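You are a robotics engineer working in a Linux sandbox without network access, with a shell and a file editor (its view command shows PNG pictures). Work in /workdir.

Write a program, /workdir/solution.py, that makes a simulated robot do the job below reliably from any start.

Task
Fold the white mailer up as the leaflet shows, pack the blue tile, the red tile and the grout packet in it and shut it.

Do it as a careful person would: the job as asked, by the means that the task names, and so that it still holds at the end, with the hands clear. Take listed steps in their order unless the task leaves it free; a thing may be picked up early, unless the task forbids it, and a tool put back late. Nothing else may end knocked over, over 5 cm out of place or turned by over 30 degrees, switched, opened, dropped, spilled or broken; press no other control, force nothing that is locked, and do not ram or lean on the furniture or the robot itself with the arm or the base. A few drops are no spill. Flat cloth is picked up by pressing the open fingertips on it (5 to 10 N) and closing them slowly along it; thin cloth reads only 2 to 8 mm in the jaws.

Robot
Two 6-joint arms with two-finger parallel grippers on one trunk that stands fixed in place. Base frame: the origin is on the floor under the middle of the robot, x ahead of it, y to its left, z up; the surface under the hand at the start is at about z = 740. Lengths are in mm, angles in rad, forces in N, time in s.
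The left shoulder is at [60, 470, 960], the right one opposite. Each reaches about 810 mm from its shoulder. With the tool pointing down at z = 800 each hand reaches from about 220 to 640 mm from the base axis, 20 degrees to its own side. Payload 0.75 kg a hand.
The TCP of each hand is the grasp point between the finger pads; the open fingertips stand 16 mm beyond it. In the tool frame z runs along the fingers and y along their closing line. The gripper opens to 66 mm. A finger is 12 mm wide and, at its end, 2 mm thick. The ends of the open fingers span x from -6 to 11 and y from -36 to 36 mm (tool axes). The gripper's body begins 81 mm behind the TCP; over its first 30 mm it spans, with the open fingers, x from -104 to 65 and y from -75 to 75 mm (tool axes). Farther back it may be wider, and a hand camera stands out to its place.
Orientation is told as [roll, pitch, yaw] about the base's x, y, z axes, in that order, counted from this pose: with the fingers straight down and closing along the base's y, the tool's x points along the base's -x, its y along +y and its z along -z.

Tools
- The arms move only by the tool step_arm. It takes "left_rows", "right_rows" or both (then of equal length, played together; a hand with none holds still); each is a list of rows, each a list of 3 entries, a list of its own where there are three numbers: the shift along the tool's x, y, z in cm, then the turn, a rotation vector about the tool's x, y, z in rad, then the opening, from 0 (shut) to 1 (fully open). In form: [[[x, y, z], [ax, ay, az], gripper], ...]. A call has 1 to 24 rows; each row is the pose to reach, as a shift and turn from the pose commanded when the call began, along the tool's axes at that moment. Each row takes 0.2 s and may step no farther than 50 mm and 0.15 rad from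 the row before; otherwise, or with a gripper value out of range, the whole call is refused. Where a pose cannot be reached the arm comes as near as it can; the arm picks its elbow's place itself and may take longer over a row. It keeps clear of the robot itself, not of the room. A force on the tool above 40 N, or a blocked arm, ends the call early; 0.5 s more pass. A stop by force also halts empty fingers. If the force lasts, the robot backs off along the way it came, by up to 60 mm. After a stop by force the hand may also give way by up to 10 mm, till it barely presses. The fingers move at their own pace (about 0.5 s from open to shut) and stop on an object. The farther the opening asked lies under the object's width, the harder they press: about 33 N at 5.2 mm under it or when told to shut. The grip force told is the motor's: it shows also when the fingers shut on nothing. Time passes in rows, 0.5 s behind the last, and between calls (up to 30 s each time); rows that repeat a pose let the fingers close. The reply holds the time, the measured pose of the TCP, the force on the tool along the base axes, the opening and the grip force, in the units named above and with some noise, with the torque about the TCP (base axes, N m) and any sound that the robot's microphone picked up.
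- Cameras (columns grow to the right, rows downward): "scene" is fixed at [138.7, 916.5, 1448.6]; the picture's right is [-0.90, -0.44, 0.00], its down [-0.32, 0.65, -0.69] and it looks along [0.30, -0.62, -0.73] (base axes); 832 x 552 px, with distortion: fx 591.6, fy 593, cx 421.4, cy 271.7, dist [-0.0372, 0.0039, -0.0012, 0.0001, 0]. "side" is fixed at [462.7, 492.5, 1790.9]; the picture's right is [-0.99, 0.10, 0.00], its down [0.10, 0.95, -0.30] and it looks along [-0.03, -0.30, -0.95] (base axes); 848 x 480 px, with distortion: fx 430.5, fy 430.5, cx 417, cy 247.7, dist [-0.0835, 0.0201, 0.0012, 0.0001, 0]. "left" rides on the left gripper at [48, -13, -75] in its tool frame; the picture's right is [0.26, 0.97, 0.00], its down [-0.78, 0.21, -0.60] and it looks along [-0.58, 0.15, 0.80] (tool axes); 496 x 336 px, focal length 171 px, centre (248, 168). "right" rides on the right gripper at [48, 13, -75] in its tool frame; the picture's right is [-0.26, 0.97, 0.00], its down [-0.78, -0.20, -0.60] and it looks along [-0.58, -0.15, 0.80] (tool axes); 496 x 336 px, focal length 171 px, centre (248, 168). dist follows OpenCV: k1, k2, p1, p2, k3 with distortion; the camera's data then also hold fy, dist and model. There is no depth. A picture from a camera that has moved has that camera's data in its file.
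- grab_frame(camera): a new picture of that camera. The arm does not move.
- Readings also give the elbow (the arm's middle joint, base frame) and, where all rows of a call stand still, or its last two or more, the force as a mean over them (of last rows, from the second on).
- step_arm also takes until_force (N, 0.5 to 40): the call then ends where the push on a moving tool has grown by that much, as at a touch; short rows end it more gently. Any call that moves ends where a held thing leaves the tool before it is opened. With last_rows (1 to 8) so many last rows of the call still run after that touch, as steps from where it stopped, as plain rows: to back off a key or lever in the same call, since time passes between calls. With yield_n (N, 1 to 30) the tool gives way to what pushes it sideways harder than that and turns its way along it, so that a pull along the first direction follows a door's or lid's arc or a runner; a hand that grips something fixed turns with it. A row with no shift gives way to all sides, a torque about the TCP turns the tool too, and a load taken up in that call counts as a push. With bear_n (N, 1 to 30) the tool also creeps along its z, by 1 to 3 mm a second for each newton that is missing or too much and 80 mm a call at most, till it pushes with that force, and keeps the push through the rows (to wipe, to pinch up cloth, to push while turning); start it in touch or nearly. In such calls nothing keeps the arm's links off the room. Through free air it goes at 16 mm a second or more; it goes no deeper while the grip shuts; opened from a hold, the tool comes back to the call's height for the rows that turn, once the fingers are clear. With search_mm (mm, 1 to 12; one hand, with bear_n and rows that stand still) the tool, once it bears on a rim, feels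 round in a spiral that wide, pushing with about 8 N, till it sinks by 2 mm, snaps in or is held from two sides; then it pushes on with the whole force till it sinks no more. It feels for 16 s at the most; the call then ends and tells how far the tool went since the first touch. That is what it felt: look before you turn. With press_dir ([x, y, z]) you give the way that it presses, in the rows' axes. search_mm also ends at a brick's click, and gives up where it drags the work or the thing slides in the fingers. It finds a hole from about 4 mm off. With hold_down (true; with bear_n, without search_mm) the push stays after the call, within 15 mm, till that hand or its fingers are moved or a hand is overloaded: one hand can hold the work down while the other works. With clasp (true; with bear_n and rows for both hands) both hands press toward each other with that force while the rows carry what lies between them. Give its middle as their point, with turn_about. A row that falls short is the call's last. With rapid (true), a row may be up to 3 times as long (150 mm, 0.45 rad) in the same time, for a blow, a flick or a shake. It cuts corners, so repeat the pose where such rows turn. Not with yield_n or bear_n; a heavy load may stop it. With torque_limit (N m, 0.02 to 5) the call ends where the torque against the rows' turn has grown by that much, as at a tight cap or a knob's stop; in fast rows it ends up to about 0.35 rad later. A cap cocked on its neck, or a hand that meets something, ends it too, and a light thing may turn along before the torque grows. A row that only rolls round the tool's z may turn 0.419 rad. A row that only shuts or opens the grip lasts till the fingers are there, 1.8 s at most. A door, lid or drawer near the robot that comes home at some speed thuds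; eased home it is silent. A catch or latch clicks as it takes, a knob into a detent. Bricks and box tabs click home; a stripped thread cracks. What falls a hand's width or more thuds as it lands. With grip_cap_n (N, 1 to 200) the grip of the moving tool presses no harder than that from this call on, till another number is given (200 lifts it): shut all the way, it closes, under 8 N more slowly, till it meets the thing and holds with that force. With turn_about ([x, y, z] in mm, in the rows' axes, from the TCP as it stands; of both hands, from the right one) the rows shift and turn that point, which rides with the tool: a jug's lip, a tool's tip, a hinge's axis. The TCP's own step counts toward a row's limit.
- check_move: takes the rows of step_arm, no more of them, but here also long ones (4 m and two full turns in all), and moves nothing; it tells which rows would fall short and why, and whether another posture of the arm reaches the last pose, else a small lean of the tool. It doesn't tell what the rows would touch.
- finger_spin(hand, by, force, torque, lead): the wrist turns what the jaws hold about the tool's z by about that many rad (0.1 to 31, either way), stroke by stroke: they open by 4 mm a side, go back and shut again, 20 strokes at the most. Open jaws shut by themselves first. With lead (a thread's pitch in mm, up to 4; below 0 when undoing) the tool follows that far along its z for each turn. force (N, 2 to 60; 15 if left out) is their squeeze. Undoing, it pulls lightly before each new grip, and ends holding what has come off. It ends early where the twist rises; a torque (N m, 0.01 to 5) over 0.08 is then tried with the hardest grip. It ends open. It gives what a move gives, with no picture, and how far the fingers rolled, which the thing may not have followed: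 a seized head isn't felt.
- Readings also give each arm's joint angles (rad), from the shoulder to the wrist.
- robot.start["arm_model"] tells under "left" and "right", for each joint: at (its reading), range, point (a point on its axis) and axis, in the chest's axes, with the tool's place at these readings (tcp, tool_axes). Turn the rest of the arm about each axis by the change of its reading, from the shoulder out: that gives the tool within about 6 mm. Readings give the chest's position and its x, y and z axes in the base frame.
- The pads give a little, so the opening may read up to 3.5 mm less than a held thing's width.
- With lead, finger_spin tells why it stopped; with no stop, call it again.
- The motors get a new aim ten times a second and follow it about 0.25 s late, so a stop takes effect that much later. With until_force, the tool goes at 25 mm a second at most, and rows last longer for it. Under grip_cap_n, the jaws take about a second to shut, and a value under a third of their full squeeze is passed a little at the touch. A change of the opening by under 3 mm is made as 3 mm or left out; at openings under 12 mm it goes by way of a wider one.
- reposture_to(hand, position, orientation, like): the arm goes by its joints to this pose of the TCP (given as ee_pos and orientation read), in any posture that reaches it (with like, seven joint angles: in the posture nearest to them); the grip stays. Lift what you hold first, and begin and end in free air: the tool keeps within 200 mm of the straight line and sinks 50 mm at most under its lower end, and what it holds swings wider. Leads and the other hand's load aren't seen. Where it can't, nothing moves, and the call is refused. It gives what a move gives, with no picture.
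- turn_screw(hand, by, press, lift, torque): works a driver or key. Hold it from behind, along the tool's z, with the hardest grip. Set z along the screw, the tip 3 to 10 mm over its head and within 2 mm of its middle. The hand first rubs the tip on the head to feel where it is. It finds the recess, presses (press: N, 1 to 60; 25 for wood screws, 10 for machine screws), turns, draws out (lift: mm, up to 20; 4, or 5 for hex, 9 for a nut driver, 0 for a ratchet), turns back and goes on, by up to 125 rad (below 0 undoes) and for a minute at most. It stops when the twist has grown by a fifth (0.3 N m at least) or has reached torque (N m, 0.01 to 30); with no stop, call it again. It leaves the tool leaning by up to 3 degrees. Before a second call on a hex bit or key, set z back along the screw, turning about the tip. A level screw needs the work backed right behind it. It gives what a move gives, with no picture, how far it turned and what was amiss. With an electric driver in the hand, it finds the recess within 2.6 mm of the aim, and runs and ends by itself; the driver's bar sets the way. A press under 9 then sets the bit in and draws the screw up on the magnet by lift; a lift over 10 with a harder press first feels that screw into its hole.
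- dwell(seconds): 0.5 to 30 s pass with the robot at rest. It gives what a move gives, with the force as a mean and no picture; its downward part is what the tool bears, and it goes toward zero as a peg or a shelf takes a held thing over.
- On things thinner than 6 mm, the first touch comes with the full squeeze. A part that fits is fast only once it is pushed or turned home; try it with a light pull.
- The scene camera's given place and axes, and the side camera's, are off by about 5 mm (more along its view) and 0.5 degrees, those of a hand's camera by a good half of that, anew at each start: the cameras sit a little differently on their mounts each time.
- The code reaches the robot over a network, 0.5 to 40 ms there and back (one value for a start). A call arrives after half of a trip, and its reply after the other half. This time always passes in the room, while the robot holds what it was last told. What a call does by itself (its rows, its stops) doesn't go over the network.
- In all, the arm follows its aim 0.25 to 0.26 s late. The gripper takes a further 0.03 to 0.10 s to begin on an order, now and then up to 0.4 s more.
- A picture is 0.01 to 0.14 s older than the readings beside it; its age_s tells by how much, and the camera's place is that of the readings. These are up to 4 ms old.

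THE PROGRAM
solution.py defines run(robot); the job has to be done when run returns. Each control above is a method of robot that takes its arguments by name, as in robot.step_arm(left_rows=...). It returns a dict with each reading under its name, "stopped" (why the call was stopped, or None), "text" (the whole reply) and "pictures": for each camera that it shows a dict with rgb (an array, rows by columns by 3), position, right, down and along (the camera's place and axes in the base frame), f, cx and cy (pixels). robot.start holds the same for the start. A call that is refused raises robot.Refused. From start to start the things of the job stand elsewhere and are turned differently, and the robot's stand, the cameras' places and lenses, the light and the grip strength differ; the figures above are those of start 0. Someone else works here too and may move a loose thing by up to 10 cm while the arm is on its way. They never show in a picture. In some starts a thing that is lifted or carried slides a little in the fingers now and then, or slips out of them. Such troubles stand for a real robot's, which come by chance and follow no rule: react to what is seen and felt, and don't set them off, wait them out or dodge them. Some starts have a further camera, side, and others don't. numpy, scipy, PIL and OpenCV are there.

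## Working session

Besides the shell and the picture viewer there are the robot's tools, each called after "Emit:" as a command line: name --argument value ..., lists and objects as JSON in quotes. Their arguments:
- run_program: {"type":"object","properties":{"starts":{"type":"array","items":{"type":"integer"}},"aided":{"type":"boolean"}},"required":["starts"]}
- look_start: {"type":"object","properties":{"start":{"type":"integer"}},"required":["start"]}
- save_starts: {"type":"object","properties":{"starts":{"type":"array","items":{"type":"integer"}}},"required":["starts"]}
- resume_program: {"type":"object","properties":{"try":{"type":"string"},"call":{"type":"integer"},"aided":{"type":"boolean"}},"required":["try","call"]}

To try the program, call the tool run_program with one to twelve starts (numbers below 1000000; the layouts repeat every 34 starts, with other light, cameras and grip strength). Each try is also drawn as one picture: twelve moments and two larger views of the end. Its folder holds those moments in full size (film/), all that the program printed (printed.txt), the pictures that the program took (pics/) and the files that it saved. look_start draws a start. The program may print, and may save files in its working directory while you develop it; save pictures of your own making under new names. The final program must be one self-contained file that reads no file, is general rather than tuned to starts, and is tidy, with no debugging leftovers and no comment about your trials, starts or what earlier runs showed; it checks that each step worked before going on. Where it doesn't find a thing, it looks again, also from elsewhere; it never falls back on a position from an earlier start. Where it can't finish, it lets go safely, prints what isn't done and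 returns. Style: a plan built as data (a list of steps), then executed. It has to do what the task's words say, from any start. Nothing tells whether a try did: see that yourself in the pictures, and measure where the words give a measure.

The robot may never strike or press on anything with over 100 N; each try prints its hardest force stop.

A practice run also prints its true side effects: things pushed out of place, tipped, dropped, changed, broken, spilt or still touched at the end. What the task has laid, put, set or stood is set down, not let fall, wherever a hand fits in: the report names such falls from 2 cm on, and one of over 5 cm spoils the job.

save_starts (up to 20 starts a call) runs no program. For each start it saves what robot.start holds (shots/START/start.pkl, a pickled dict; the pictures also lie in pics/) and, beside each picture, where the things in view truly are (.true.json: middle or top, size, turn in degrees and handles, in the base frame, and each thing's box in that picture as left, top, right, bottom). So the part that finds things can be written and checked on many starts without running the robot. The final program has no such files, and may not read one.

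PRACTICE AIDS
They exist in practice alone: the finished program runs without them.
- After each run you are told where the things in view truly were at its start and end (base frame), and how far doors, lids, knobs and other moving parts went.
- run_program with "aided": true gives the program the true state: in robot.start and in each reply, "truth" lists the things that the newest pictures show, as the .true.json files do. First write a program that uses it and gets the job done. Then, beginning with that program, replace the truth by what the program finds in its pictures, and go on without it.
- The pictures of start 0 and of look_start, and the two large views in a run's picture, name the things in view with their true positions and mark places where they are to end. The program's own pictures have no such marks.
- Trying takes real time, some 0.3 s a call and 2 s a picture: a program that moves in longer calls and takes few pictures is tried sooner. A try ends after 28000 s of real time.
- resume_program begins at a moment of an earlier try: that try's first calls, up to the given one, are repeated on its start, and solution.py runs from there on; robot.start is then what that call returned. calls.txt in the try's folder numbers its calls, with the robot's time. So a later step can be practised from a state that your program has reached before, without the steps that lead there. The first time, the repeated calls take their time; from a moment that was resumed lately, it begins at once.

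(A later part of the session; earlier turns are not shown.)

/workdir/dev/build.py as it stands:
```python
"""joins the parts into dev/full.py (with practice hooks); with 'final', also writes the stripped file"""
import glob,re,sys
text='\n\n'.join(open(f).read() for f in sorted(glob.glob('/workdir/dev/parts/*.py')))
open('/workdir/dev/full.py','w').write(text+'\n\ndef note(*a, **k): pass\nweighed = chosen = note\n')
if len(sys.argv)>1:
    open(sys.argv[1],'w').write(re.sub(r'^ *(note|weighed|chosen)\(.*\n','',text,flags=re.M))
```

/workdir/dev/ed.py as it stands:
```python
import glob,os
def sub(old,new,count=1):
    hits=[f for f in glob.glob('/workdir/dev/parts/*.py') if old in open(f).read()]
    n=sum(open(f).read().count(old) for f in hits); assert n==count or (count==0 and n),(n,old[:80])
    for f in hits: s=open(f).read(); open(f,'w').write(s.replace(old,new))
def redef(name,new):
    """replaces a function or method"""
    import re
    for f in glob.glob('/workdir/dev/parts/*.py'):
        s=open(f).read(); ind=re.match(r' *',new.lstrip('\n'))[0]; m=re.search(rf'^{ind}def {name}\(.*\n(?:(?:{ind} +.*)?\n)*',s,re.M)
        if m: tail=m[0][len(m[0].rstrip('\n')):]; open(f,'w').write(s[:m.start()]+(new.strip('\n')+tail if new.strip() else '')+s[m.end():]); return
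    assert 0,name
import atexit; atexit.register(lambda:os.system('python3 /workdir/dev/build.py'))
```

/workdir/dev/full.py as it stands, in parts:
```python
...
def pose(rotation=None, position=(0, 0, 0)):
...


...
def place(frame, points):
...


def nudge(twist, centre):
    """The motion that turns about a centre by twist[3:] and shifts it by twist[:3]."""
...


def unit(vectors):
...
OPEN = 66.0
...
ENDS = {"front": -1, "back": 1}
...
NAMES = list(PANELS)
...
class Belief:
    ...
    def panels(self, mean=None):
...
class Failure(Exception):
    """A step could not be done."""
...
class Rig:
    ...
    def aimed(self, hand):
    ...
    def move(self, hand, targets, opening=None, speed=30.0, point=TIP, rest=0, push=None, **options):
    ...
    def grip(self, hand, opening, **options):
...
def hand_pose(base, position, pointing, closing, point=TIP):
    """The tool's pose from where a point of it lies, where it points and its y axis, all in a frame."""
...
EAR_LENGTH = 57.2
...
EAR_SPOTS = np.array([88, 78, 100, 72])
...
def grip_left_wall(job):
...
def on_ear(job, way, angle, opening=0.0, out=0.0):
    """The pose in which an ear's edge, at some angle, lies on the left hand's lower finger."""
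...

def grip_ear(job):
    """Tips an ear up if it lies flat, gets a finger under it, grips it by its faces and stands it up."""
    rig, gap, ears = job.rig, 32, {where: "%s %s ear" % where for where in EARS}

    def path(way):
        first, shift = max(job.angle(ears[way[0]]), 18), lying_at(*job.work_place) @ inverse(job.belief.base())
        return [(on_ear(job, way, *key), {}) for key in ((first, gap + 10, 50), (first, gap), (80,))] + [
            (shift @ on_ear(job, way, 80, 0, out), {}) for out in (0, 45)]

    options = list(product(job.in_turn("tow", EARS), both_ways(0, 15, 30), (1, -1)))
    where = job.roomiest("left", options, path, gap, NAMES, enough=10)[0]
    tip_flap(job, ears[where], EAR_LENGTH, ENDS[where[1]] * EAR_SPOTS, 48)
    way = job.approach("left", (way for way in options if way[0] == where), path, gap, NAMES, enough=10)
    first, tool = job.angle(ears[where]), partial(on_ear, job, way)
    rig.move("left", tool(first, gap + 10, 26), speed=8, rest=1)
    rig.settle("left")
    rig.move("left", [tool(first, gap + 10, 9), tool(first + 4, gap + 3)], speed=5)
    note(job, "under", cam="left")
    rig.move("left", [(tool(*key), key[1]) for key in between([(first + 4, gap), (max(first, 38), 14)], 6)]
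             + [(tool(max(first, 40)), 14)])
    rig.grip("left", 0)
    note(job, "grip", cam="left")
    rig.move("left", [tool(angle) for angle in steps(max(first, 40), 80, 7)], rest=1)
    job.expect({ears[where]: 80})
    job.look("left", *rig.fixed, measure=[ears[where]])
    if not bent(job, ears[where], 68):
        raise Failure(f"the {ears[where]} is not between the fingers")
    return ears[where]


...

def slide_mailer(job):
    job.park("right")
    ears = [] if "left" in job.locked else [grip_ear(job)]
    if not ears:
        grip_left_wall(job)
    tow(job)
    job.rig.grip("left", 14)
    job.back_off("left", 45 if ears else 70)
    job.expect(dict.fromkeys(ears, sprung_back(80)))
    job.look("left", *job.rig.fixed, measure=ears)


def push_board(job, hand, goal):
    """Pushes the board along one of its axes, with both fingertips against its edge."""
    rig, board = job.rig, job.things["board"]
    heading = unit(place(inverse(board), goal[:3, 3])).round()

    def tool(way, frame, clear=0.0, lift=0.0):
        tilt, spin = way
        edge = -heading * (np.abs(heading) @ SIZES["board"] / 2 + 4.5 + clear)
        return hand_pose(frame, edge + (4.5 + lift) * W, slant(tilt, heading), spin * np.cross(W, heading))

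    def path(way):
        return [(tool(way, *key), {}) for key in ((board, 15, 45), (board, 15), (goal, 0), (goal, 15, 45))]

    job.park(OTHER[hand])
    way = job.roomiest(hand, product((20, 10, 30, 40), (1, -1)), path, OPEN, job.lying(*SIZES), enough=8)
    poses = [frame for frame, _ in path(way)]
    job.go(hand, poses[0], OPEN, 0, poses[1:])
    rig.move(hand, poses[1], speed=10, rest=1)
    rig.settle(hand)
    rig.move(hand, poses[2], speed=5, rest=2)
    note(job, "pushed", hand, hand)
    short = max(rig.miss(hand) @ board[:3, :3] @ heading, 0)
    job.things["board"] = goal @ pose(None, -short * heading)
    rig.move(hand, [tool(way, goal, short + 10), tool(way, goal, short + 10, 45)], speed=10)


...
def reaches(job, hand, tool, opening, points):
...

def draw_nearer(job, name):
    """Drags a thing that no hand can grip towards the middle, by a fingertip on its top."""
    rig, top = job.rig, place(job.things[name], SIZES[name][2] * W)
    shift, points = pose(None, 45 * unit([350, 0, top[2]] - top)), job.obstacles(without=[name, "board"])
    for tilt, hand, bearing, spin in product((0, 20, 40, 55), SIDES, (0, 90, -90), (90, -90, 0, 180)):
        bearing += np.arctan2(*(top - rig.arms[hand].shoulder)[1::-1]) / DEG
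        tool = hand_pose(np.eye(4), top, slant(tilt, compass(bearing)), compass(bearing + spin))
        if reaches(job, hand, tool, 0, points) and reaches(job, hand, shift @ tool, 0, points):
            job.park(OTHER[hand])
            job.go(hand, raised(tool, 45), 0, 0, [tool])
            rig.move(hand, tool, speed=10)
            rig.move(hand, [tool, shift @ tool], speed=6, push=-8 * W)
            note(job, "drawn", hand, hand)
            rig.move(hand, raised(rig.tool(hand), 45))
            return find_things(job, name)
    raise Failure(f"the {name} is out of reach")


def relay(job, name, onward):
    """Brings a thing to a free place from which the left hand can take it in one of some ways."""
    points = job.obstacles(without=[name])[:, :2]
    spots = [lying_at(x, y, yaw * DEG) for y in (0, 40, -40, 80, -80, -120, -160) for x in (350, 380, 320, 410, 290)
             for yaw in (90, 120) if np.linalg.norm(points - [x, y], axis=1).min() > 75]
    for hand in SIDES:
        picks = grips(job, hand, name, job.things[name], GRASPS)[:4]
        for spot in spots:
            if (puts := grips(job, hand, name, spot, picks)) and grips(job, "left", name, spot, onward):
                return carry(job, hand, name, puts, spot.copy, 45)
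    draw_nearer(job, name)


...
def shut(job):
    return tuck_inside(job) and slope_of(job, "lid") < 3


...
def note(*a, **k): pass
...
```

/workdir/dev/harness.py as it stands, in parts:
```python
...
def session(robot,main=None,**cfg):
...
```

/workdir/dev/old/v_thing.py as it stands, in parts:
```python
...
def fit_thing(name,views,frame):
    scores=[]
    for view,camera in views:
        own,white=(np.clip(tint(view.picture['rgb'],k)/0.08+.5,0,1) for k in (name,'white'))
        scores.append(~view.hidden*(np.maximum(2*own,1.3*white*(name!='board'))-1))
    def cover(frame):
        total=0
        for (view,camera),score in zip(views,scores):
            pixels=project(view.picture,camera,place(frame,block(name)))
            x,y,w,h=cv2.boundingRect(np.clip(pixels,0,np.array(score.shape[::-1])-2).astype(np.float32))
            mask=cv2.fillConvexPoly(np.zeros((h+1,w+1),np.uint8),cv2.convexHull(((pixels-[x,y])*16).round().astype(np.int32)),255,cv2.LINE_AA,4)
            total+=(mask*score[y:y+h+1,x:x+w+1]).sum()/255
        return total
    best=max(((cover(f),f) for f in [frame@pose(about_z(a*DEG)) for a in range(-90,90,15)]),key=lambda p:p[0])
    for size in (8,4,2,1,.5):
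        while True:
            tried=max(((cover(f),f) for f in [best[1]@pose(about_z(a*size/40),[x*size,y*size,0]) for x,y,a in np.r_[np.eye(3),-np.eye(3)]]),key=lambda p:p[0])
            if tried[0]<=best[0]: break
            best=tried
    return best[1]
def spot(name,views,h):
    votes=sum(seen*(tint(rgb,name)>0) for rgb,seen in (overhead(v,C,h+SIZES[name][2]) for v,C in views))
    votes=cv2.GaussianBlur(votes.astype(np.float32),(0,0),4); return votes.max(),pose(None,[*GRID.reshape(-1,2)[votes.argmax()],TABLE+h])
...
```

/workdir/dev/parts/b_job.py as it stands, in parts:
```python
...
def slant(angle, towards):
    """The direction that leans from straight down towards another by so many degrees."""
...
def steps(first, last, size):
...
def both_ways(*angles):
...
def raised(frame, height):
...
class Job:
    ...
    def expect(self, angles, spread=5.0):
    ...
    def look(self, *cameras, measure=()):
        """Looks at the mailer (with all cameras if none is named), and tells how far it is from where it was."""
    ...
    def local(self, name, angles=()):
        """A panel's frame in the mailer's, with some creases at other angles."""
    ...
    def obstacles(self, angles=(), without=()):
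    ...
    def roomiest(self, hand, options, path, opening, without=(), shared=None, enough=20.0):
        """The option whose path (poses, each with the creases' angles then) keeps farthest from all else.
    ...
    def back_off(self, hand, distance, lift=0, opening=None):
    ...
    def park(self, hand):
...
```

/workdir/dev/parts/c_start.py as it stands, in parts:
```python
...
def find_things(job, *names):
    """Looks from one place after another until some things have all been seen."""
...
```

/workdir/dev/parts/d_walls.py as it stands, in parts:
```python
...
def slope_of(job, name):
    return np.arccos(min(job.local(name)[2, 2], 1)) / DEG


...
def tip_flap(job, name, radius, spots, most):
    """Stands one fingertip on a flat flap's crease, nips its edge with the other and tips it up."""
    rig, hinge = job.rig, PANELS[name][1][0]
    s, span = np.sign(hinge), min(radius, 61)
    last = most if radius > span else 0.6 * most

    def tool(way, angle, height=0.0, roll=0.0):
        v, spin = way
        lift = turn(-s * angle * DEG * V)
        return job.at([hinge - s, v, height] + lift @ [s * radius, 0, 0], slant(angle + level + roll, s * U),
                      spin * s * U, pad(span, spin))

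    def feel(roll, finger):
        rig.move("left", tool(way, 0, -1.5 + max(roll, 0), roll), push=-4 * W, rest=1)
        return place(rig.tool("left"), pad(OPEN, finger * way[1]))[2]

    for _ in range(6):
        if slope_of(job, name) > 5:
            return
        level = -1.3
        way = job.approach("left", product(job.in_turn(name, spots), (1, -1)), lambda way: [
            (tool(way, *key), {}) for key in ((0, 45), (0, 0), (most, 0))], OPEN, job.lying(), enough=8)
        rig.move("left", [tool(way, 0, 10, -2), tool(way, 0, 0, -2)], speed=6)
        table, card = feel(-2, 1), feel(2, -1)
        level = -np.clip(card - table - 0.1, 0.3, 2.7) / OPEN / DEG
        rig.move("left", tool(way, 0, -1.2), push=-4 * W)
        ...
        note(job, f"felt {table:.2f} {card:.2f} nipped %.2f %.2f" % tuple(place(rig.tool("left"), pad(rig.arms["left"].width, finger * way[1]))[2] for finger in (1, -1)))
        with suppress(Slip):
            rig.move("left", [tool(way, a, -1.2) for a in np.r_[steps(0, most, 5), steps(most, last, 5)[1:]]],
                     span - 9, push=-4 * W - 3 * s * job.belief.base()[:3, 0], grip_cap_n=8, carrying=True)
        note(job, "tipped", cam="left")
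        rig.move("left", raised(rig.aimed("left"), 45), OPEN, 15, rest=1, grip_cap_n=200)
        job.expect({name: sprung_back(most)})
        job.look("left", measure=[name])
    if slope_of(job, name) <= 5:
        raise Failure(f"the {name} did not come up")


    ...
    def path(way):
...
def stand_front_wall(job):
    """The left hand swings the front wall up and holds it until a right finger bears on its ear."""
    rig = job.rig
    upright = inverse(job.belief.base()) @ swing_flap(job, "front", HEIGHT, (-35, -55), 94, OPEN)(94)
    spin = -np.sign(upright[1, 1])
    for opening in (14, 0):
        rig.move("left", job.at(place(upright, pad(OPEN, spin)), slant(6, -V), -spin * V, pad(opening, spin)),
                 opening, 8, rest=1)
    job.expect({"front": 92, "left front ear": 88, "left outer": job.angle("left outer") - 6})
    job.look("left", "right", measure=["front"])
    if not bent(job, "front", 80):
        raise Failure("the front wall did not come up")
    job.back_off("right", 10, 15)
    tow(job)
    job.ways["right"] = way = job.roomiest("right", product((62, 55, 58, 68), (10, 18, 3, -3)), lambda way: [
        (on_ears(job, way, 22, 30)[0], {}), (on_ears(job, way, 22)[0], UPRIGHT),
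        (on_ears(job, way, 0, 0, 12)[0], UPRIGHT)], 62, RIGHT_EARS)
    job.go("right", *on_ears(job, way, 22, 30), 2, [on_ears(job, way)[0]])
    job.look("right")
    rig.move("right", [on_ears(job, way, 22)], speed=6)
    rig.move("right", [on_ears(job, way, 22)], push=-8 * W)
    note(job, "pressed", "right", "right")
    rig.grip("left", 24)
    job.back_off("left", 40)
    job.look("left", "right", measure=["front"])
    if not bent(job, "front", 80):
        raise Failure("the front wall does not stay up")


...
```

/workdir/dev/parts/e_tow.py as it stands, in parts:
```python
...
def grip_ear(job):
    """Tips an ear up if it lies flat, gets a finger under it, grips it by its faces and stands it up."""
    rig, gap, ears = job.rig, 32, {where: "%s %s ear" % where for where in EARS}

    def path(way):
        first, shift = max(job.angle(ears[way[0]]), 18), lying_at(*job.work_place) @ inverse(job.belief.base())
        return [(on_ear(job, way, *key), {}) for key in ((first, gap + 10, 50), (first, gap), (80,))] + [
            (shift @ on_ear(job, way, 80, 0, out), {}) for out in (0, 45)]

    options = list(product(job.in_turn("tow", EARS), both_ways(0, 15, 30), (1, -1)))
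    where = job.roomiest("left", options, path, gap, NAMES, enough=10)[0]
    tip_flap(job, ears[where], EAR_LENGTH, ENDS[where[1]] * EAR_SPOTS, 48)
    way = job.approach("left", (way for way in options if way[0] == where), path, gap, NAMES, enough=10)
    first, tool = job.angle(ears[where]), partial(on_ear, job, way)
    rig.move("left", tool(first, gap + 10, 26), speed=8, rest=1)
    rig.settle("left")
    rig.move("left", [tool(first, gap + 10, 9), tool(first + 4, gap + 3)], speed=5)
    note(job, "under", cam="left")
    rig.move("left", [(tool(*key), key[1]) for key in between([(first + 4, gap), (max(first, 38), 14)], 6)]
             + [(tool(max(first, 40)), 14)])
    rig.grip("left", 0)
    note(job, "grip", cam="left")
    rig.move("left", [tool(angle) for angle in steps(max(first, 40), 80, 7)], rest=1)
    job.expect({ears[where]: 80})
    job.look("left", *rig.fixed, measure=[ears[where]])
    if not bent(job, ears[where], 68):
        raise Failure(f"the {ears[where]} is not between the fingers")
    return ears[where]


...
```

Emit:
run_program --starts '[18,3,26]' --aided true

```text
start 18: the program ran to its end; ended at 120 s after 73 calls; force stops 0; side effects: sample board was pushed out of place; picture: runs/062_start18/film.png
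truly, at the start (base frame, mm): white mailer middle [367.0, 382.0, 741.0], turned -113.0 degrees; blue tile middle [343.0, 82.0, 757.0], turned -162.0 degrees; white mailer inside top [371.0, 381.0, 742.0], turned -113.0 degrees; red tile middle [366.0, 1.0, 757.0], turned -162.0 degrees; grout packet middle [390.0, -81.0, 758.0], turned -167.0 degrees; sample board middle [366.0, 1.0, 744.0], turned -164.0 degrees; white mailer right inner wall middle [287.0, 197.0, 741.0], turned to 0.0 degrees (shut 90.0, open 0.0); white mailer front wall middle [280.0, 420.0, 741.0], turned to 0.0 degrees (shut 90.0, open 0.0); white mailer right wall top middle [301.0, 230.0, 741.0], turned to 0.0 degrees (shut 90.0, open 0.0); white mailer right front ear middle [233.0, 309.0, 741.0], turned to -0.0 degrees (shut 90.0, open 0.0); white mailer right outer wall middle [315.0, 263.0, 741.0], turned to 0.0 degrees (shut 90.0, open 0.0); white mailer back wall middle [454.0, 345.0, 741.0], turned to -0.0 degrees (shut 90.0, open 0.0); white mailer left front ear middle [329.0, 530.0, 741.0], turned to -0.0 degrees (shut 90.0, open 0.0); white mailer left outer wall middle [418.0, 502.0, 741.0], turned to -0.0 degrees (shut 90.0, open 0.0); white mailer right back ear middle [405.0, 235.0, 741.0], turned to 0.0 degrees (shut 90.0, open 0.0); white mailer left wall top middle [433.0, 535.0, 741.0], turned to 0.0 degrees (shut 90.0, open 0.0)
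truly, at the end (base frame, mm): white mailer middle [366.0, 378.0, 741.0], turned -113.0 degrees; blue tile middle [372.0, -20.0, 757.0], turned -162.0 degrees; white mailer inside top [370.0, 376.0, 742.0], turned -113.0 degrees; red tile middle [395.0, -102.0, 757.0], turned -162.0 degrees; grout packet middle [418.0, -184.0, 758.0], turned -167.0 degrees; white mailer left front ear middle [326.0, 524.0, 747.0], turned to 13.2 degrees (shut 90.0, open 0.0); white mailer left outer wall middle [416.0, 498.0, 741.0], turned to 0.0 degrees (shut 90.0, open 0.0); white mailer front wall middle [279.0, 414.0, 741.0], turned to 0.0 degrees (shut 90.0, open 0.0); white mailer left wall top middle [430.0, 531.0, 741.0], turned to -0.0 degrees (shut 90.0, open 0.0); white mailer left inner wall middle [444.0, 564.0, 741.0], turned to -0.0 degrees (shut 90.0, open 0.0); white mailer left back ear middle [499.0, 453.0, 741.0], turned to 0.1 degrees (shut 90.0, open 0.0); white mailer back wall middle [454.0, 341.0, 741.0], turned to -0.0 degrees (shut 90.0, open 0.0); white mailer right front ear middle [234.0, 302.0, 741.0], turned to 0.0 degrees (shut 90.0, open 0.0); white mailer right outer wall middle [317.0, 258.0, 741.0], turned to 0.0 degrees (shut 90.0, open 0.0); sample board middle [395.0, -102.0, 744.0], turned -164.0 degrees; white mailer left lid wing middle [586.0, 409.0, 741.0], turned to 0.0 degrees (shut 90.0, open 0.0)
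truly, parts that move: white mailer right inner wall turns from 90 (shut) to 0 (open) degrees: 0 at the start, 0 to 0 on the way, 0 at the end; white mailer front wall turns from 90 (shut) to 0 (open) degrees: 0 at the start, 0 to 0 on the way, 0 at the end; white mailer right wall top turns from 90 (shut) to 0 (open) degrees: 0 at the start, 0 to 0 on the way, 0 at the end; white mailer right front ear turns from 90 (shut) to 0 (open) degrees: -0 at the start, -0 to -0 on the way, 0 at the end; white mailer right outer wall turns from 90 (shut) to 0 (open) degrees: 0 at the start, 0 to 0 on the way, 0 at the end; white mailer back wall turns from 90 (shut) to 0 (open) degrees: -0 at the start, -0 to -0 on the way, -0 at the end; white mailer left front ear turns from 90 (shut) to 0 (open) degrees: -0 at the start, -0 to 28.6 on the way, 13.2 at the end; white mailer left outer wall turns from 90 (shut) to 0 (open) degrees: -0 at the start, -0 to -0 on the way, 0 at the end
Could not slide the mailer between the hands: the left front ear is not between the fingers

start 3: the program ran to its end; ended at 63 s after 36 calls; force stops 0; side effects: none; picture: runs/062_start3/film.png
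truly, at the start (base frame, mm): white mailer middle [294.0, 215.0, 741.0], turned -119.0 degrees; blue tile middle [532.0, -102.0, 757.0], turned 156.0 degrees; white mailer inside top [297.0, 213.0, 742.0], turned -119.0 degrees; red tile middle [494.0, -178.0, 757.0], turned 156.0 degrees; grout packet middle [456.0, -255.0, 758.0], turned 151.0 degrees; sample board middle [494.0, -178.0, 744.0], turned 154.0 degrees; white mailer back wall middle [377.0, 169.0, 741.0], turned to -0.0 degrees (shut 90.0, open 0.0); white mailer right back ear middle [318.0, 64.0, 741.0], turned to 0.0 degrees (shut 90.0, open 0.0); white mailer right outer wall middle [231.0, 101.0, 741.0], turned to 0.0 degrees (shut 90.0, open 0.0); white mailer right lid wing middle [406.0, 24.0, 741.0], turned to 0.0 degrees (shut 90.0, open 0.0); white mailer lid middle [459.0, 124.0, 741.0], turned to 0.0 degrees (shut 90.0, open 0.0); white mailer right wall top middle [214.0, 69.0, 741.0], turned to 0.0 degrees (shut 90.0, open 0.0); white mailer right inner wall middle [197.0, 37.0, 741.0], turned to 0.0 degrees (shut 90.0, open 0.0); white mailer left back ear middle [433.0, 276.0, 741.0], turned to 0.0 degrees (shut 90.0, open 0.0); white mailer front wall middle [210.0, 260.0, 741.0], turned to 0.0 degrees (shut 90.0, open 0.0); white mailer left outer wall middle [356.0, 329.0, 741.0], turned to -0.0 degrees (shut 90.0, open 0.0)
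truly, at the end (base frame, mm): white mailer middle [294.0, 215.0, 741.0], turned -119.0 degrees; blue tile middle [532.0, -102.0, 757.0], turned 156.0 degrees; white mailer inside top [297.0, 213.0, 742.0], turned -119.0 degrees; red tile middle [494.0, -178.0, 757.0], turned 156.0 degrees; grout packet middle [456.0, -255.0, 758.0], turned 151.0 degrees; white mailer right lid wing middle [406.0, 24.0, 741.0], turned to 0.0 degrees (shut 90.0, open 0.0); white mailer right back ear middle [318.0, 64.0, 741.0], turned to 0.0 degrees (shut 90.0, open 0.0); white mailer lid middle [459.0, 124.0, 741.0], turned to 0.0 degrees (shut 90.0, open 0.0); white mailer back wall middle [377.0, 169.0, 741.0], turned to -0.0 degrees (shut 90.0, open 0.0); white mailer tuck flap middle [539.0, 81.0, 741.0], turned to -0.0 degrees (shut 90.0, open 0.0); white mailer right outer wall middle [231.0, 101.0, 741.0], turned to 0.0 degrees (shut 90.0, open 0.0); sample board middle [494.0, -178.0, 744.0], turned 154.0 degrees; white mailer right wall top middle [214.0, 69.0, 741.0], turned to 0.0 degrees (shut 90.0, open 0.0); white mailer left lid wing middle [515.0, 223.0, 741.0], turned to 0.0 degrees (shut 90.0, open 0.0); white mailer right inner wall middle [197.0, 37.0, 741.0], turned to 0.0 degrees (shut 90.0, open 0.0); white mailer left back ear middle [433.0, 276.0, 741.0], turned to 0.0 degrees (shut 90.0, open 0.0)
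truly, parts that move: white mailer back wall turns from 90 (shut) to 0 (open) degrees: -0 at the start, -0 to -0 on the way, -0 at the end; white mailer right back ear turns from 90 (shut) to 0 (open) degrees: 0 at the start, 0 to 0 on the way, 0 at the end; white mailer right outer wall turns from 90 (shut) to 0 (open) degrees: 0 at the start, 0 to 0 on the way, 0 at the end; white mailer right lid wing turns from 90 (shut) to 0 (open) degrees: 0 at the start, 0 to 0 on the way, 0 at the end; white mailer lid turns from 90 (shut) to 0 (open) degrees: 0 at the start, 0 to 0 on the way, 0 at the end; white mailer right wall top turns from 90 (shut) to 0 (open) degrees: 0 at the start, 0 to 0 on the way, 0 at the end; white mailer right inner wall turns from 90 (shut) to 0 (open) degrees: 0 at the start, 0 to 0 on the way, 0 at the end; white mailer left back ear turns from 90 (shut) to 0 (open) degrees: 0 at the start, 0 to 0 on the way, 0 at the end
Could not slide the mailer between the hands: the left hand has no room to work

start 26: the program ran to its end; ended at 118 s after 77 calls; force stops 0; side effects: sample board was pushed out of place; picture: runs/062_start26/film.png
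truly, at the start (base frame, mm): white mailer middle [383.0, 390.0, 741.0], turned -58.0 degrees; blue tile middle [418.0, -134.0, 757.0], turned 0.0 degrees; white mailer inside top [386.0, 392.0, 742.0], turned -58.0 degrees; red tile middle [420.0, -49.0, 757.0], turned 0.0 degrees; grout packet middle [422.0, 36.0, 758.0], turned -5.0 degrees; white mailer front wall middle [303.0, 339.0, 741.0], turned to 0.0 degrees (shut 90.0, open 0.0); white mailer right front ear middle [368.0, 238.0, 741.0], turned to -0.0 degrees (shut 90.0, open 0.0); white mailer right outer wall middle [452.0, 280.0, 741.0], turned to 0.0 degrees (shut 90.0, open 0.0); sample board middle [420.0, -49.0, 744.0], turned -2.0 degrees; white mailer right wall top middle [472.0, 249.0, 741.0], turned to 0.0 degrees (shut 90.0, open 0.0); white mailer left front ear middle [239.0, 442.0, 741.0], turned to -0.0 degrees (shut 90.0, open 0.0); white mailer back wall middle [463.0, 441.0, 741.0], turned to -0.0 degrees (shut 90.0, open 0.0); white mailer left outer wall middle [313.0, 500.0, 741.0], turned to -0.0 degrees (shut 90.0, open 0.0); white mailer right inner wall middle [491.0, 219.0, 741.0], turned to 0.0 degrees (shut 90.0, open 0.0); white mailer right back ear middle [526.0, 338.0, 741.0], turned to 0.0 degrees (shut 90.0, open 0.0); white mailer left wall top middle [294.0, 530.0, 741.0], turned to 0.0 degrees (shut 90.0, open 0.0)
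truly, at the end (base frame, mm): white mailer middle [392.0, 380.0, 741.0], turned -57.0 degrees; blue tile middle [417.0, -193.0, 757.0], turned 1.0 degrees; white mailer inside top [396.0, 382.0, 742.0], turned -57.0 degrees; red tile middle [419.0, -108.0, 757.0], turned 1.0 degrees; grout packet middle [420.0, -23.0, 758.0], turned -4.0 degrees; white mailer left back ear middle [406.0, 532.0, 747.0], turned to 13.1 degrees (shut 90.0, open 0.0); white mailer left outer wall middle [322.0, 489.0, 741.0], turned to 0.0 degrees (shut 90.0, open 0.0); white mailer left lid wing middle [490.0, 579.0, 741.0], turned to 0.1 degrees (shut 90.0, open 0.0); white mailer back wall middle [472.0, 432.0, 741.0], turned to -0.0 degrees (shut 90.0, open 0.0); white mailer left wall top middle [302.0, 520.0, 741.0], turned to 0.0 degrees (shut 90.0, open 0.0); white mailer left inner wall middle [282.0, 550.0, 741.0], turned to 0.0 degrees (shut 90.0, open 0.0); white mailer lid middle [551.0, 483.0, 741.0], turned to 0.0 degrees (shut 90.0, open 0.0); white mailer left front ear middle [248.0, 431.0, 741.0], turned to 0.0 degrees (shut 90.0, open 0.0); white mailer front wall middle [313.0, 329.0, 741.0], turned to 0.0 degrees (shut 90.0, open 0.0); white mailer tuck flap middle [627.0, 532.0, 741.0], turned to -0.0 degrees (shut 90.0, open 0.0); white mailer right back ear middle [537.0, 330.0, 741.0], turned to 0.0 degrees (shut 90.0, open 0.0)
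truly, parts that move: white mailer front wall turns from 90 (shut) to 0 (open) degrees: 0 at the start, 0 to 0 on the way, 0 at the end; white mailer right front ear turns from 90 (shut) to 0 (open) degrees: -0 at the start, -0 to -0 on the way, -0 at the end; white mailer right outer wall turns from 90 (shut) to 0 (open) degrees: 0 at the start, 0 to 0 on the way, 0 at the end; white mailer right wall top turns from 90 (shut) to 0 (open) degrees: 0 at the start, 0 to 0 on the way, 0 at the end; white mailer left front ear turns from 90 (shut) to 0 (open) degrees: -0 at the start, -0 to -0 on the way, 0 at the end; white mailer back wall turns from 90 (shut) to 0 (open) degrees: -0 at the start, -0 to -0 on the way, -0 at the end; white mailer left outer wall turns from 90 (shut) to 0 (open) degrees: -0 at the start, -0 to -0 on the way, 0 at the end; white mailer right inner wall turns from 90 (shut) to 0 (open) degrees: 0 at the start, 0 to 0 on the way, 0 at the end
Could not slide the mailer between the hands: the left back ear is not between the fingers
```

```bash
cd /workdir; S=18 N=13 ./last; S=26 N=10 ./last; cd dev; python3 sheet.py 62:26 62 76 3 0.9 o left
```

```text
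19:20
== 062_start18
49 sight 0.75 red 392 -103 749 16 | err -3 -1 0 yaw -2 tilt 0
49 sight 0.91 grou 416 -187 749 13 | err -2 -3 0 yaw -0 tilt 0
49 MARK push_board_aside t=85 real 62
51 look l 155/158
56 felt 739.20 741.50 nipped 739.51 741.47 L [-122 -88 0] miss [1.4 0.2 -0.7] g 55.8 F [2 -5 10]
58 tipped L [-117 -88 15] miss [-0.3 0.2 -1.1] g 53.1 F [-1 -7 10] | lfe=29
60 look l 176/176 lfe:17 | lfe=18 y=378
63 look l 153/154
66 under L [-122 -91 24] miss [1.1 0.8 -0. ] g 32.1 F [-3 1 4] | lfe=11
69 grip L [-123 -91 26] miss [-0.9 0.8 -0.1] g 0.0 F [5 -3 3] | lfe=13
73 look lsi 604/608 lfe:13
73 PRINT Could not slide the mailer between the hands: the left front ear is not between the fingers @grip_ear:1842 < slide_mailer:1871
73 STOP
19:20
== 062_start26
55 felt 739.56 741.67 nipped 740.05 741.87 L [-121 89 1] miss [-0. -0.5 -1.3] g 55.0 F [0 2 1] | y=388
57 tipped L [-113 91 16] miss [-3.9 -3.1 -2.5] g 49.6 F [1 6 4] | lbe=28 x=387 y=384
59 LOST l 38/121 lbe:28 lbe~28/18 d~-8,8 | lbe=18 x=392 y=380
62 look lrsi 711/711 lbe:18 d~8,-8
65 look l 151/175
70 under L [-122 89 25] miss [0.3 0.9 -0.7] g 31.6 F [0 -3 5] | lbe=12
73 grip L [-122 90 27] miss [-1.1 -0.1 -1. ] g 0.0 F [2 -6 3]
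77 look lsi 704/708 lbe:14
77 PRINT Could not slide the mailer between the hands: the left back ear is not between the fingers @grip_ear:1842 < slide_mailer:1871
77 STOP
```

View /workdir/view/sheet.png

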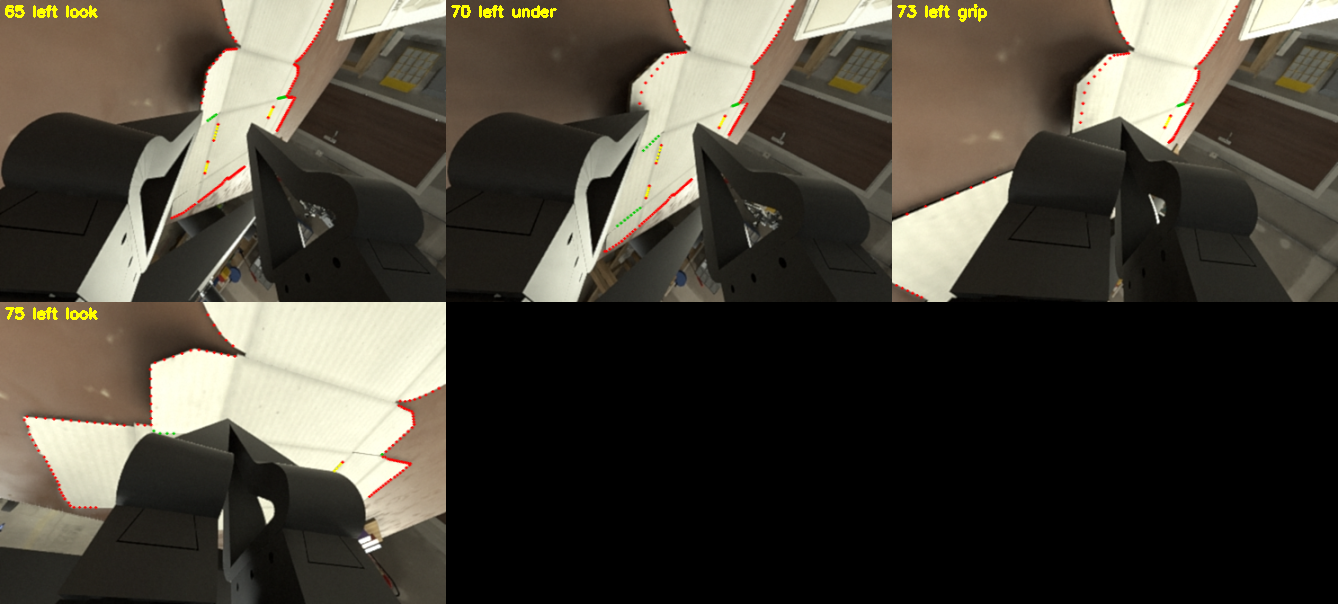

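```bash
cd /workdir/dev; sed -i 's/gap + 10/gap - 10/g; s/gap + 3)/gap - 3)/' parts/e_tow.py; python3 build.py; W=-30 STOP=slide python3 dry.py 3 | cut -c1-170 | head -24
```

```text
(('left', 'front'), 0, 1) 22 [46 23 34 34 60] free q5 [-1.2 -1.1 -0.6 -0.5 -0.7]
(-88, 1) 21 [ 31  20 -11] free q5 [0.6 0.4 1. ]
(-88, -1) no posture 2.35 [-0.  -0.1  0.8] [0.6 0.4 1. ] [-3.  -3.  -4.4]
(-78, 1) 21 [40 20 -2] free q5 [0.6 0.4 1. ]
(-78, -1) no posture 2.32 [-0.  -0.1  0.8] [0.6 0.4 1. ] [-3.  -3.  -4.4]
(-100, 1) 21 [ 30  20 -19] free q5 [0.6 0.4 1. ]
(-100, -1) no posture 2.38 [-0.  -0.1  0.8] [0.5 0.3 1. ] [-3.  -3.  -4.4]
(-72, 1) 21 [45 20  3] free q5 [0.6 0.4 1. ]
(-72, -1) no posture 2.3 [-0.  -0.1  0.8] [0.6 0.4 1. ] [-3.  -3.  -4.4]
(('left', 'front'), 0, 1) 22 [46 26 34 34 60] free q5 [-1.2 -1.1 -0.6 -0.5 -0.7]
3 t=96 (5s) slide_mailer~3
```

```bash
cd /workdir/dev; cat > /tmp/e.py <<'E'
import sys; sys.path.insert(0,'/workdir/dev')
from ed import *
sub('''    where = job.roomiest("left", options, path, gap, NAMES, enough=10)[0]
    tip_flap(job, ears[where], EAR_LENGTH, ENDS[where[1]] * EAR_SPOTS, 48)
''','''    while True:
        where = job.roomiest("left", options, path, gap, NAMES, enough=10)[0]
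        with suppress(NoRoom):
            tip_flap(job, ears[where], EAR_LENGTH, ENDS[where[1]] * EAR_SPOTS, 46)
            break
        options = [way for way in options if way[0] != where]
''')
sub('if slope_of(job, name) > 5:','if slope_of(job, name) > least:')
sub('if slope_of(job, name) <= 5:','if slope_of(job, name) <= least:')
sub('''    last = most if radius > span else 0.6 * most
''','''    last, least = (most, 5) if radius > span else (0.6 * most, 10)
''')
sub('product((20, 10, 30, 40), (1, -1)), path, OPEN','product((20, 10, 30, 40), (1, -1)), path, OPEN')
E
python3 /tmp/e.py; python3 dry.py 5 >/dev/null; grep -A14 'MARK pack red' /tmp/dry.txt | cut -c1-130; tail -8 /tmp/dry.txt | cut -c1-150;  python3 dry.py 22 >/dev/null; grep -A12 'MARK roll_right' /tmp/dry.txt | cut -c1-130
cat > exp.py <<'E'
from harness import *
def run(robot): session(robot,fails=0,stop='roll_right_side')
E
```

```text
300 MARK pack red tile t=633 real 10
305 drawn R [316 192  37] miss [ -1.1   0.9 -10.1] g 5.5 F [0 1 0] 
312 drawn R [316 191  37] miss [ -1.    1.  -10.1] g 5.5 F [0 1 0] 
319 drawn R [316 191  37] miss [ -1.    1.  -10.1] g 5.5 F [0 1 0] 
326 drawn R [316 191  37] miss [ -0.9   1.  -10.1] g 5.5 F [0 1 0] 
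333 drawn R [316 191  37] miss [ -0.9   1.  -10.1] g 5.5 F [0 1 0] 
340 drawn R [316 191  37] miss [ -0.9   1.  -10.1] g 5.5 F [0 1 0] 
347 drawn R [316 191  37] miss [ -0.9   1.  -10.1] g 5.5 F [0 1 0] 
354 drawn R [316 191  37] miss [ -0.9   1.  -10.1] g 5.5 F [0 1 0] 
357 MARK pack grout packet t=804 real 12
357 PRINT Could not pack the grout packet: it did not come out as it should @ 
357 STOP
326 drawn R [316 191  37] miss [ -0.9   1.  -10.1] g 5.5 F [0 1 0] 
333 drawn R [316 191  37] miss [ -0.9   1.  -10.1] g 5.5 F [0 1 0] 
340 drawn R [316 191  37] miss [ -0.9   1.  -10.1] g 5.5 F [0 1 0] 
347 drawn R [316 191  37] miss [ -0.9   1.  -10.1] g 5.5 F [0 1 0] 
354 drawn R [316 191  37] miss [ -0.9   1.  -10.1] g 5.5 F [0 1 0] 
357 MARK pack grout packet t=804 real 12
357 PRINT Could not pack the grout packet: it did not come out as it should @ 
357 STOP
240 MARK roll_right_side t=514 real 10
246 drawn R [295 132  34] miss [-1.2  1.1 -9.4] g 5.5 F [ 2 -1  0] 
253 drawn R [295 132  34] miss [-1.2  1.1 -9.4] g 5.5 F [ 2 -1  0] 
260 drawn R [295 132  34] miss [-1.2  1.1 -9.4] g 5.5 F [ 2 -1  0] 
267 drawn R [295 132  34] miss [-1.2  1.1 -9.4] g 5.5 F [ 2 -1  0] 
274 drawn R [295 132  34] miss [-1.2  1.1 -9.4] g 5.5 F [ 2 -1  0] 
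281 drawn R [295 132  34] miss [-1.2  1.1 -9.4] g 5.5 F [ 2 -1  0] 
288 drawn R [295 132  34] miss [-1.2  1.1 -9.4] g 5.5 F [ 2 -1  0] 
295 drawn R [295 132  34] miss [-1.2  1.1 -9.4] g 5.5 F [ 2 -1  0] 
298 MARK pack blue tile t=686 real 12
298 PRINT Could not pack the blue tile: it did not come out as it should @ 
298 STOP
```

Emit:
run_program --starts '[3,26]' --aided true

```text
start 3: the program ran to its end; ended at 103 s after 75 calls; force stops 0; side effects: none; picture: runs/063_start3/film.png
truly, at the start (base frame, mm): white mailer middle [294.0, 215.0, 741.0], turned -119.0 degrees; blue tile middle [532.0, -102.0, 757.0], turned 156.0 degrees; white mailer inside top [297.0, 213.0, 742.0], turned -119.0 degrees; red tile middle [494.0, -178.0, 757.0], turned 156.0 degrees; grout packet middle [456.0, -255.0, 758.0], turned 151.0 degrees; sample board middle [494.0, -178.0, 744.0], turned 154.0 degrees; white mailer back wall middle [377.0, 169.0, 741.0], turned to -0.0 degrees (shut 90.0, open 0.0); white mailer right back ear middle [318.0, 64.0, 741.0], turned to 0.0 degrees (shut 90.0, open 0.0); white mailer right outer wall middle [231.0, 101.0, 741.0], turned to 0.0 degrees (shut 90.0, open 0.0); white mailer right lid wing middle [406.0, 24.0, 741.0], turned to 0.0 degrees (shut 90.0, open 0.0); white mailer lid middle [459.0, 124.0, 741.0], turned to 0.0 degrees (shut 90.0, open 0.0); white mailer right wall top middle [214.0, 69.0, 741.0], turned to 0.0 degrees (shut 90.0, open 0.0); white mailer right inner wall middle [197.0, 37.0, 741.0], turned to 0.0 degrees (shut 90.0, open 0.0); white mailer left back ear middle [433.0, 276.0, 741.0], turned to 0.0 degrees (shut 90.0, open 0.0); white mailer front wall middle [210.0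, 260.0, 741.0], turned to 0.0 degrees (shut 90.0, open 0.0); white mailer left outer wall middle [356.0, 329.0, 741.0], turned to -0.0 degrees (shut 90.0, open 0.0)
truly, at the end (base frame, mm): white mailer middle [336.0, 243.0, 741.0], turned -95.0 degrees; blue tile middle [532.0, -102.0, 757.0], turned 156.0 degrees; white mailer inside top [340.0, 243.0, 742.0], turned -95.0 degrees; red tile middle [494.0, -178.0, 757.0], turned 156.0 degrees; grout packet middle [456.0, -255.0, 758.0], turned 151.0 degrees; white mailer left back ear middle [439.0, 348.0, 760.0], turned to 43.1 degrees (shut 90.0, open 0.0); white mailer left outer wall middle [347.0, 372.0, 741.0], turned to -0.0 degrees (shut 90.0, open 0.0); white mailer left wall top middle [350.0, 409.0, 741.0], turned to 0.0 degrees (shut 90.0, open 0.0); white mailer left lid wing middle [535.0, 339.0, 741.0], turned to 0.4 degrees (shut 90.0, open 0.0); white mailer left inner wall middle [354.0, 444.0, 741.0], turned to 0.1 degrees (shut 90.0, open 0.0); white mailer back wall middle [431.0, 235.0, 741.0], turned to -0.0 degrees (shut 90.0, open 0.0); white mailer lid middle [524.0, 227.0, 741.0], turned to 0.0 degrees (shut 90.0, open 0.0); white mailer left front ear middle [253.0, 371.0, 741.0], turned to 0.5 degrees (shut 90.0, open 0.0); white mailer front wall middle [242.0, 251.0, 741.0], turned to 0.0 degrees (shut 90.0, open 0.0); white mailer tuck flap middle [615.0, 219.0, 741.0], turned to -0.0 degrees (shut 90.0, open 0.0); white mailer right back ear middle [419.0, 115.0, 741.0], turned to 0.8 degrees (shut 90.0, open 0.0)
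truly, parts that move: white mailer back wall turns from 90 (shut) to 0 (open) degrees: -0 at the start, -0 to 0.2 on the way, -0 at the end; white mailer right back ear turns from 90 (shut) to 0 (open) degrees: 0 at the start, 0 to 0.8 on the way, 0.8 at the end; white mailer right outer wall turns from 90 (shut) to 0 (open) degrees: 0 at the start, 0 to 0 on the way, 0 at the end; white mailer right lid wing turns from 90 (shut) to 0 (open) degrees: 0 at the start, 0 to 0 on the way, 0 at the end; white mailer lid turns from 90 (shut) to 0 (open) degrees: 0 at the start, 0 to 0.1 on the way, 0 at the end; white mailer right wall top turns from 90 (shut) to 0 (open) degrees: 0 at the start, 0 to 0 on the way, 0 at the end; white mailer right inner wall turns from 90 (shut) to 0 (open) degrees: 0 at the start, 0 to 0 on the way, 0 at the end; white mailer left back ear turns from 90 (shut) to 0 (open) degrees: 0 at the start, 0 to 78.9 on the way, 43.1 at the end
Could not slide the mailer between the hands: it did not come out as it should

start 26: the program ran to its end; ended at 140 s after 101 calls; force stops 0; side effects: sample board was pushed out of place; picture: runs/063_start26/film.png
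truly, at the start (base frame, mm): white mailer middle [383.0, 390.0, 741.0], turned -58.0 degrees; blue tile middle [418.0, -134.0, 757.0], turned 0.0 degrees; white mailer inside top [386.0, 392.0, 742.0], turned -58.0 degrees; red tile middle [420.0, -49.0, 757.0], turned 0.0 degrees; grout packet middle [422.0, 36.0, 758.0], turned -5.0 degrees; white mailer front wall middle [303.0, 339.0, 741.0], turned to 0.0 degrees (shut 90.0, open 0.0); white mailer right front ear middle [368.0, 238.0, 741.0], turned to -0.0 degrees (shut 90.0, open 0.0); white mailer right outer wall middle [452.0, 280.0, 741.0], turned to 0.0 degrees (shut 90.0, open 0.0); sample board middle [420.0, -49.0, 744.0], turned -2.0 degrees; white mailer right wall top middle [472.0, 249.0, 741.0], turned to 0.0 degrees (shut 90.0, open 0.0); white mailer left front ear middle [239.0, 442.0, 741.0], turned to -0.0 degrees (shut 90.0, open 0.0); white mailer back wall middle [463.0, 441.0, 741.0], turned to -0.0 degrees (shut 90.0, open 0.0); white mailer left outer wall middle [313.0, 500.0, 741.0], turned to -0.0 degrees (shut 90.0, open 0.0); white mailer right inner wall middle [491.0, 219.0, 741.0], turned to 0.0 degrees (shut 90.0, open 0.0); white mailer right back ear middle [526.0, 338.0, 741.0], turned to 0.0 degrees (shut 90.0, open 0.0); white mailer left wall top middle [294.0, 530.0, 741.0], turned to 0.0 degrees (shut 90.0, open 0.0)
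truly, at the end (base frame, mm): white mailer middle [341.0, 262.0, 741.0], turned -95.0 degrees; blue tile middle [417.0, -194.0, 757.0], turned 1.0 degrees; white mailer inside top [345.0, 261.0, 742.0], turned -95.0 degrees; red tile middle [419.0, -109.0, 757.0], turned 1.0 degrees; grout packet middle [420.0, -24.0, 758.0], turned -4.0 degrees; white mailer left back ear middle [444.0, 366.0, 760.0], turned to 44.7 degrees (shut 90.0, open 0.0); white mailer left outer wall middle [352.0, 391.0, 741.0], turned to 0.0 degrees (shut 90.0, open 0.0); white mailer left wall top middle [355.0, 427.0, 741.0], turned to -0.0 degrees (shut 90.0, open 0.0); white mailer left lid wing middle [540.0, 358.0, 741.0], turned to 0.1 degrees (shut 90.0, open 0.0); white mailer left inner wall middle [358.0, 463.0, 741.0], turned to -0.0 degrees (shut 90.0, open 0.0); white mailer back wall middle [436.0, 253.0, 741.0], turned to -0.0 degrees (shut 90.0, open 0.0); white mailer lid middle [529.0, 245.0, 741.0], turned to 0.0 degrees (shut 90.0, open 0.0); white mailer left front ear middle [258.0, 390.0, 741.0], turned to 0.1 degrees (shut 90.0, open 0.0); white mailer front wall middle [246.0, 270.0, 741.0], turned to 0.0 degrees (shut 90.0, open 0.0); white mailer tuck flap middle [619.0, 237.0, 741.0], turned to -0.0 degrees (shut 90.0, open 0.0); white mailer right back ear middle [423.0, 133.0, 741.0], turned to 0.7 degrees (shut 90.0, open 0.0)
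truly, parts that move: white mailer front wall turns from 90 (shut) to 0 (open) degrees: 0 at the start, 0 to 0 on the way, 0 at the end; white mailer right front ear turns from 90 (shut) to 0 (open) degrees: -0 at the start, -0 to -0 on the way, -0 at the end; white mailer right outer wall turns from 90 (shut) to 0 (open) degrees: 0 at the start, 0 to 0 on the way, 0 at the end; white mailer right wall top turns from 90 (shut) to 0 (open) degrees: 0 at the start, 0 to 0 on the way, 0 at the end; white mailer left front ear turns from 90 (shut) to 0 (open) degrees: -0 at the start, -0 to 0.1 on the way, 0.1 at the end; white mailer back wall turns from 90 (shut) to 0 (open) degrees: -0 at the start, -0 to 0.2 on the way, -0 at the end; white mailer left outer wall turns from 90 (shut) to 0 (open) degrees: -0 at the start, -0 to -0 on the way, 0 at the end; white mailer right inner wall turns from 90 (shut) to 0 (open) degrees: 0 at the start, 0 to 0 on the way, 0 at the end
Could not slide the mailer between the hands: it did not come out as it should
```

```bash
cd /workdir; N=14 X='STOP|PRINT|MARK' ./last
```

```text
19:32
== 063_start26
69 tipped L [-113 81 15] miss [-4.3 -2.8 -2.3] g 50.6 F [3 6 3] | lbe=34 x=409 y=369
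71 LOST l 54/124 lbe:20 d~-5,6 | lbe=21 x=413 y=366
74 look lrsi 710/711 lbe:20 d~5,-6
77 look l 154/182
81 under L [-123 90 25] miss [0.9 0.3 -0.9] g 31.6 F [-2 -1 -4]
84 grip L [-122 89 26] miss [-1.8 1.2 -0.5] g 1.2 F [0 -3 6] | lbe=38 x=415 y=361
88 look lsi 725/731 lbe:79 | lbe=78 x=417
88 route [420.9 366.2 -51.6] to [350. 280. -94.]
89 slid L [8 31 42] miss [1.3 -4. -2.3] g 1.0 F [-7 -4 4] | x=347 y=282 yaw=-95
92 look lsi 728/738
92 route [351.9 285.8 -94.4] to [350. 280. -94.]
93 slid L [-94 86 42] miss [2.4 -0.1 -2.2] g 1.0 F [0 9 -4] | x=343 y=275
96 look lsi 737/740
101 look lsi 761/802 lbe:48 | lbe=45 x=341 y=262
== 063_start3
36 chose 0 None
38 look l 111/111 d~-5,-0
43 felt 739.21 741.58 nipped 739.43 741.43 L [-121 87 0] miss [0. 0.7 -0.6] g 56.3 F [-1 -9 10]
45 tipped L [-113 90 15] miss [-4.2 -2.4 -1.9] g 52.2 F [2 8 2] | lbe=27 x=292 y=209
47 LOST l 44/125 lbe:27 lbe~27/17 d~3,9 | lbe=17 y=203
50 look lrsi 371/401 lbe:17 d~-3,-9
53 look l 182/188
59 under L [-124 89 20] miss [0.4 1. -0. ] g 32.0 F [-5 9 -7] | x=290
62 grip L [-122 90 26] miss [-1.9 0.4 0.5] g 1.0 F [3 -5 5] | lbe=38 x=288 y=199
66 look lsi 480/484 lbe:81 | lbe=79
66 route [285. 199.7 -118.2] to [335. 260. -94.]
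67 slid L [-204 57 41] miss [-4.1 -2. -1.8] g 1.0 F [-1 8 0] | x=339 y=258 yaw=-94
70 look lsi 663/668
75 look lsi 697/740 lbe:50 lbe~50/43 d~1,6 | lbe=43 x=336 y=243
```

```bash
cd /workdir/dev; cat > /tmp/e.py <<'E'
import sys; sys.path.insert(0,'/workdir/dev')
from ed import *
sub('slope_of(job, "lid") < 3','slope_of(job, "lid") > 176')
sub('np.arccos(min(job.local(name)[2, 2], 1))','np.arccos(np.clip(job.local(name)[2, 2], -1, 1))')
sub('(shift @ on_ear(job, way, 80, 0, out), {}) for out in (0, 45)]','(shift @ on_ear(job, way, *key), {}) for key in ((80,), (44,), (44, 0, 40))]')
sub('''def grip_ear(job):
    """Tips an ear up if it lies flat, gets a finger under it, grips it by its faces and stands it up."""''','''def tow_by_ear(job):
    """Tips an ear up if it lies flat, gets a finger under it, grips it by its faces and tows the blank."""''')
sub('''    return ears[where]
''','''    tow(job)
    hinge, axis = (job.belief.panels()[ears[where]][:3] @ [*v, 0, k] for v, k in zip(PANELS[ears[where]][1:3], (1, 0)))
    rig.move("left", [nudge([0, 0, 0, *(angle * DEG * axis)], hinge) @ rig.aimed("left") for angle in steps(0, -36, 6)])
    rig.grip("left", 20)
    job.back_off("left", 40)
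    job.expect({ears[where]: 44})
    job.look("left", *rig.fixed)
''')
redef('slide_mailer','''
def slide_mailer(job):
    job.park("right")
    if "left" not in job.locked:
        return tow_by_ear(job)
    grip_left_wall(job)
    tow(job)
    job.rig.grip("left", 30)
    job.back_off("left", 70)
    return job.look("left", *job.rig.fixed)
''')
sub('for yaw in (90, 120) if np','for yaw in both_ways(90, 120, 60) if np')
redef('draw_nearer','''
def draw_nearer(job, name):
    """Hooks the shut fingers over the far edge of a thing that no hand can grip, and draws it towards the middle."""
    rig, frame, points = job.rig, job.things[name], job.obstacles(without=[name, "board"])
    away = unit(np.r_[frame[:2, 3] - [330, 0], 0])
    for tilt, hand, spin in product((0, 20, 35, 50), SIDES, (1, -1)):
        outward = unit(away + unit(np.r_[frame[:2, 3] - rig.arms[hand].shoulder[:2], 0]))
        reach = np.min(np.divide(SIZES[name], 2) / np.maximum(np.abs(outward @ frame[:3, :3]), 1e-6))
        tool = hand_pose(np.eye(4), place(frame, SIZES[name][2] * W) + reach * outward, slant(tilt, outward),
                         spin * np.cross(W, outward), TIP + [7 * spin, 0, -11])
        shift = pose(None, -45 * outward)
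        if reaches(job, hand, tool, 0, points) and reaches(job, hand, shift @ tool, 0, points):
            job.park(OTHER[hand])
            job.go(hand, raised(tool, 45), 0, 0, [tool])
            rig.move(hand, pose(None, 5 * outward) @ tool, speed=10)
            rig.move(hand, [shift @ tool, raised(shift @ tool, 45)], speed=6)
            note(job, "drawn", hand, hand)
            return find_things(job, name)
    raise Failure(f"the {name} is out of reach")
''')
E
python3 /tmp/e.py; python3 dry.py "(5,10,11,16,20,22,3,26)" | grep -v ^Could | cut -c1-200
```

```text
5 t=805 (13s) PRINT Could not pack the grout packet: it did not come out as it should @ 
10 t=721 (12s) !shove [ -5. -30.] PRINT Could not pack the blue tile: it did not come out as it should @ 
11 t=696 (13s) PRINT Could not pack the blue tile: it did not come out as it should @ 
16 t=714 (12s) !shove [ -7. -65.] PRINT Could not pack the red tile: it did not come out as it should @ 
20 t=818 (13s) PRINT Could not pack the grout packet: it did not come out as it should @ 
22 t=758 (12s) PRINT Could not pack the blue tile: it did not come out as it should @ 
3 t=784 (11s) 
26 t=782 (12s) !shove [ -2. -65.] !shove [ 2. 65.]
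```

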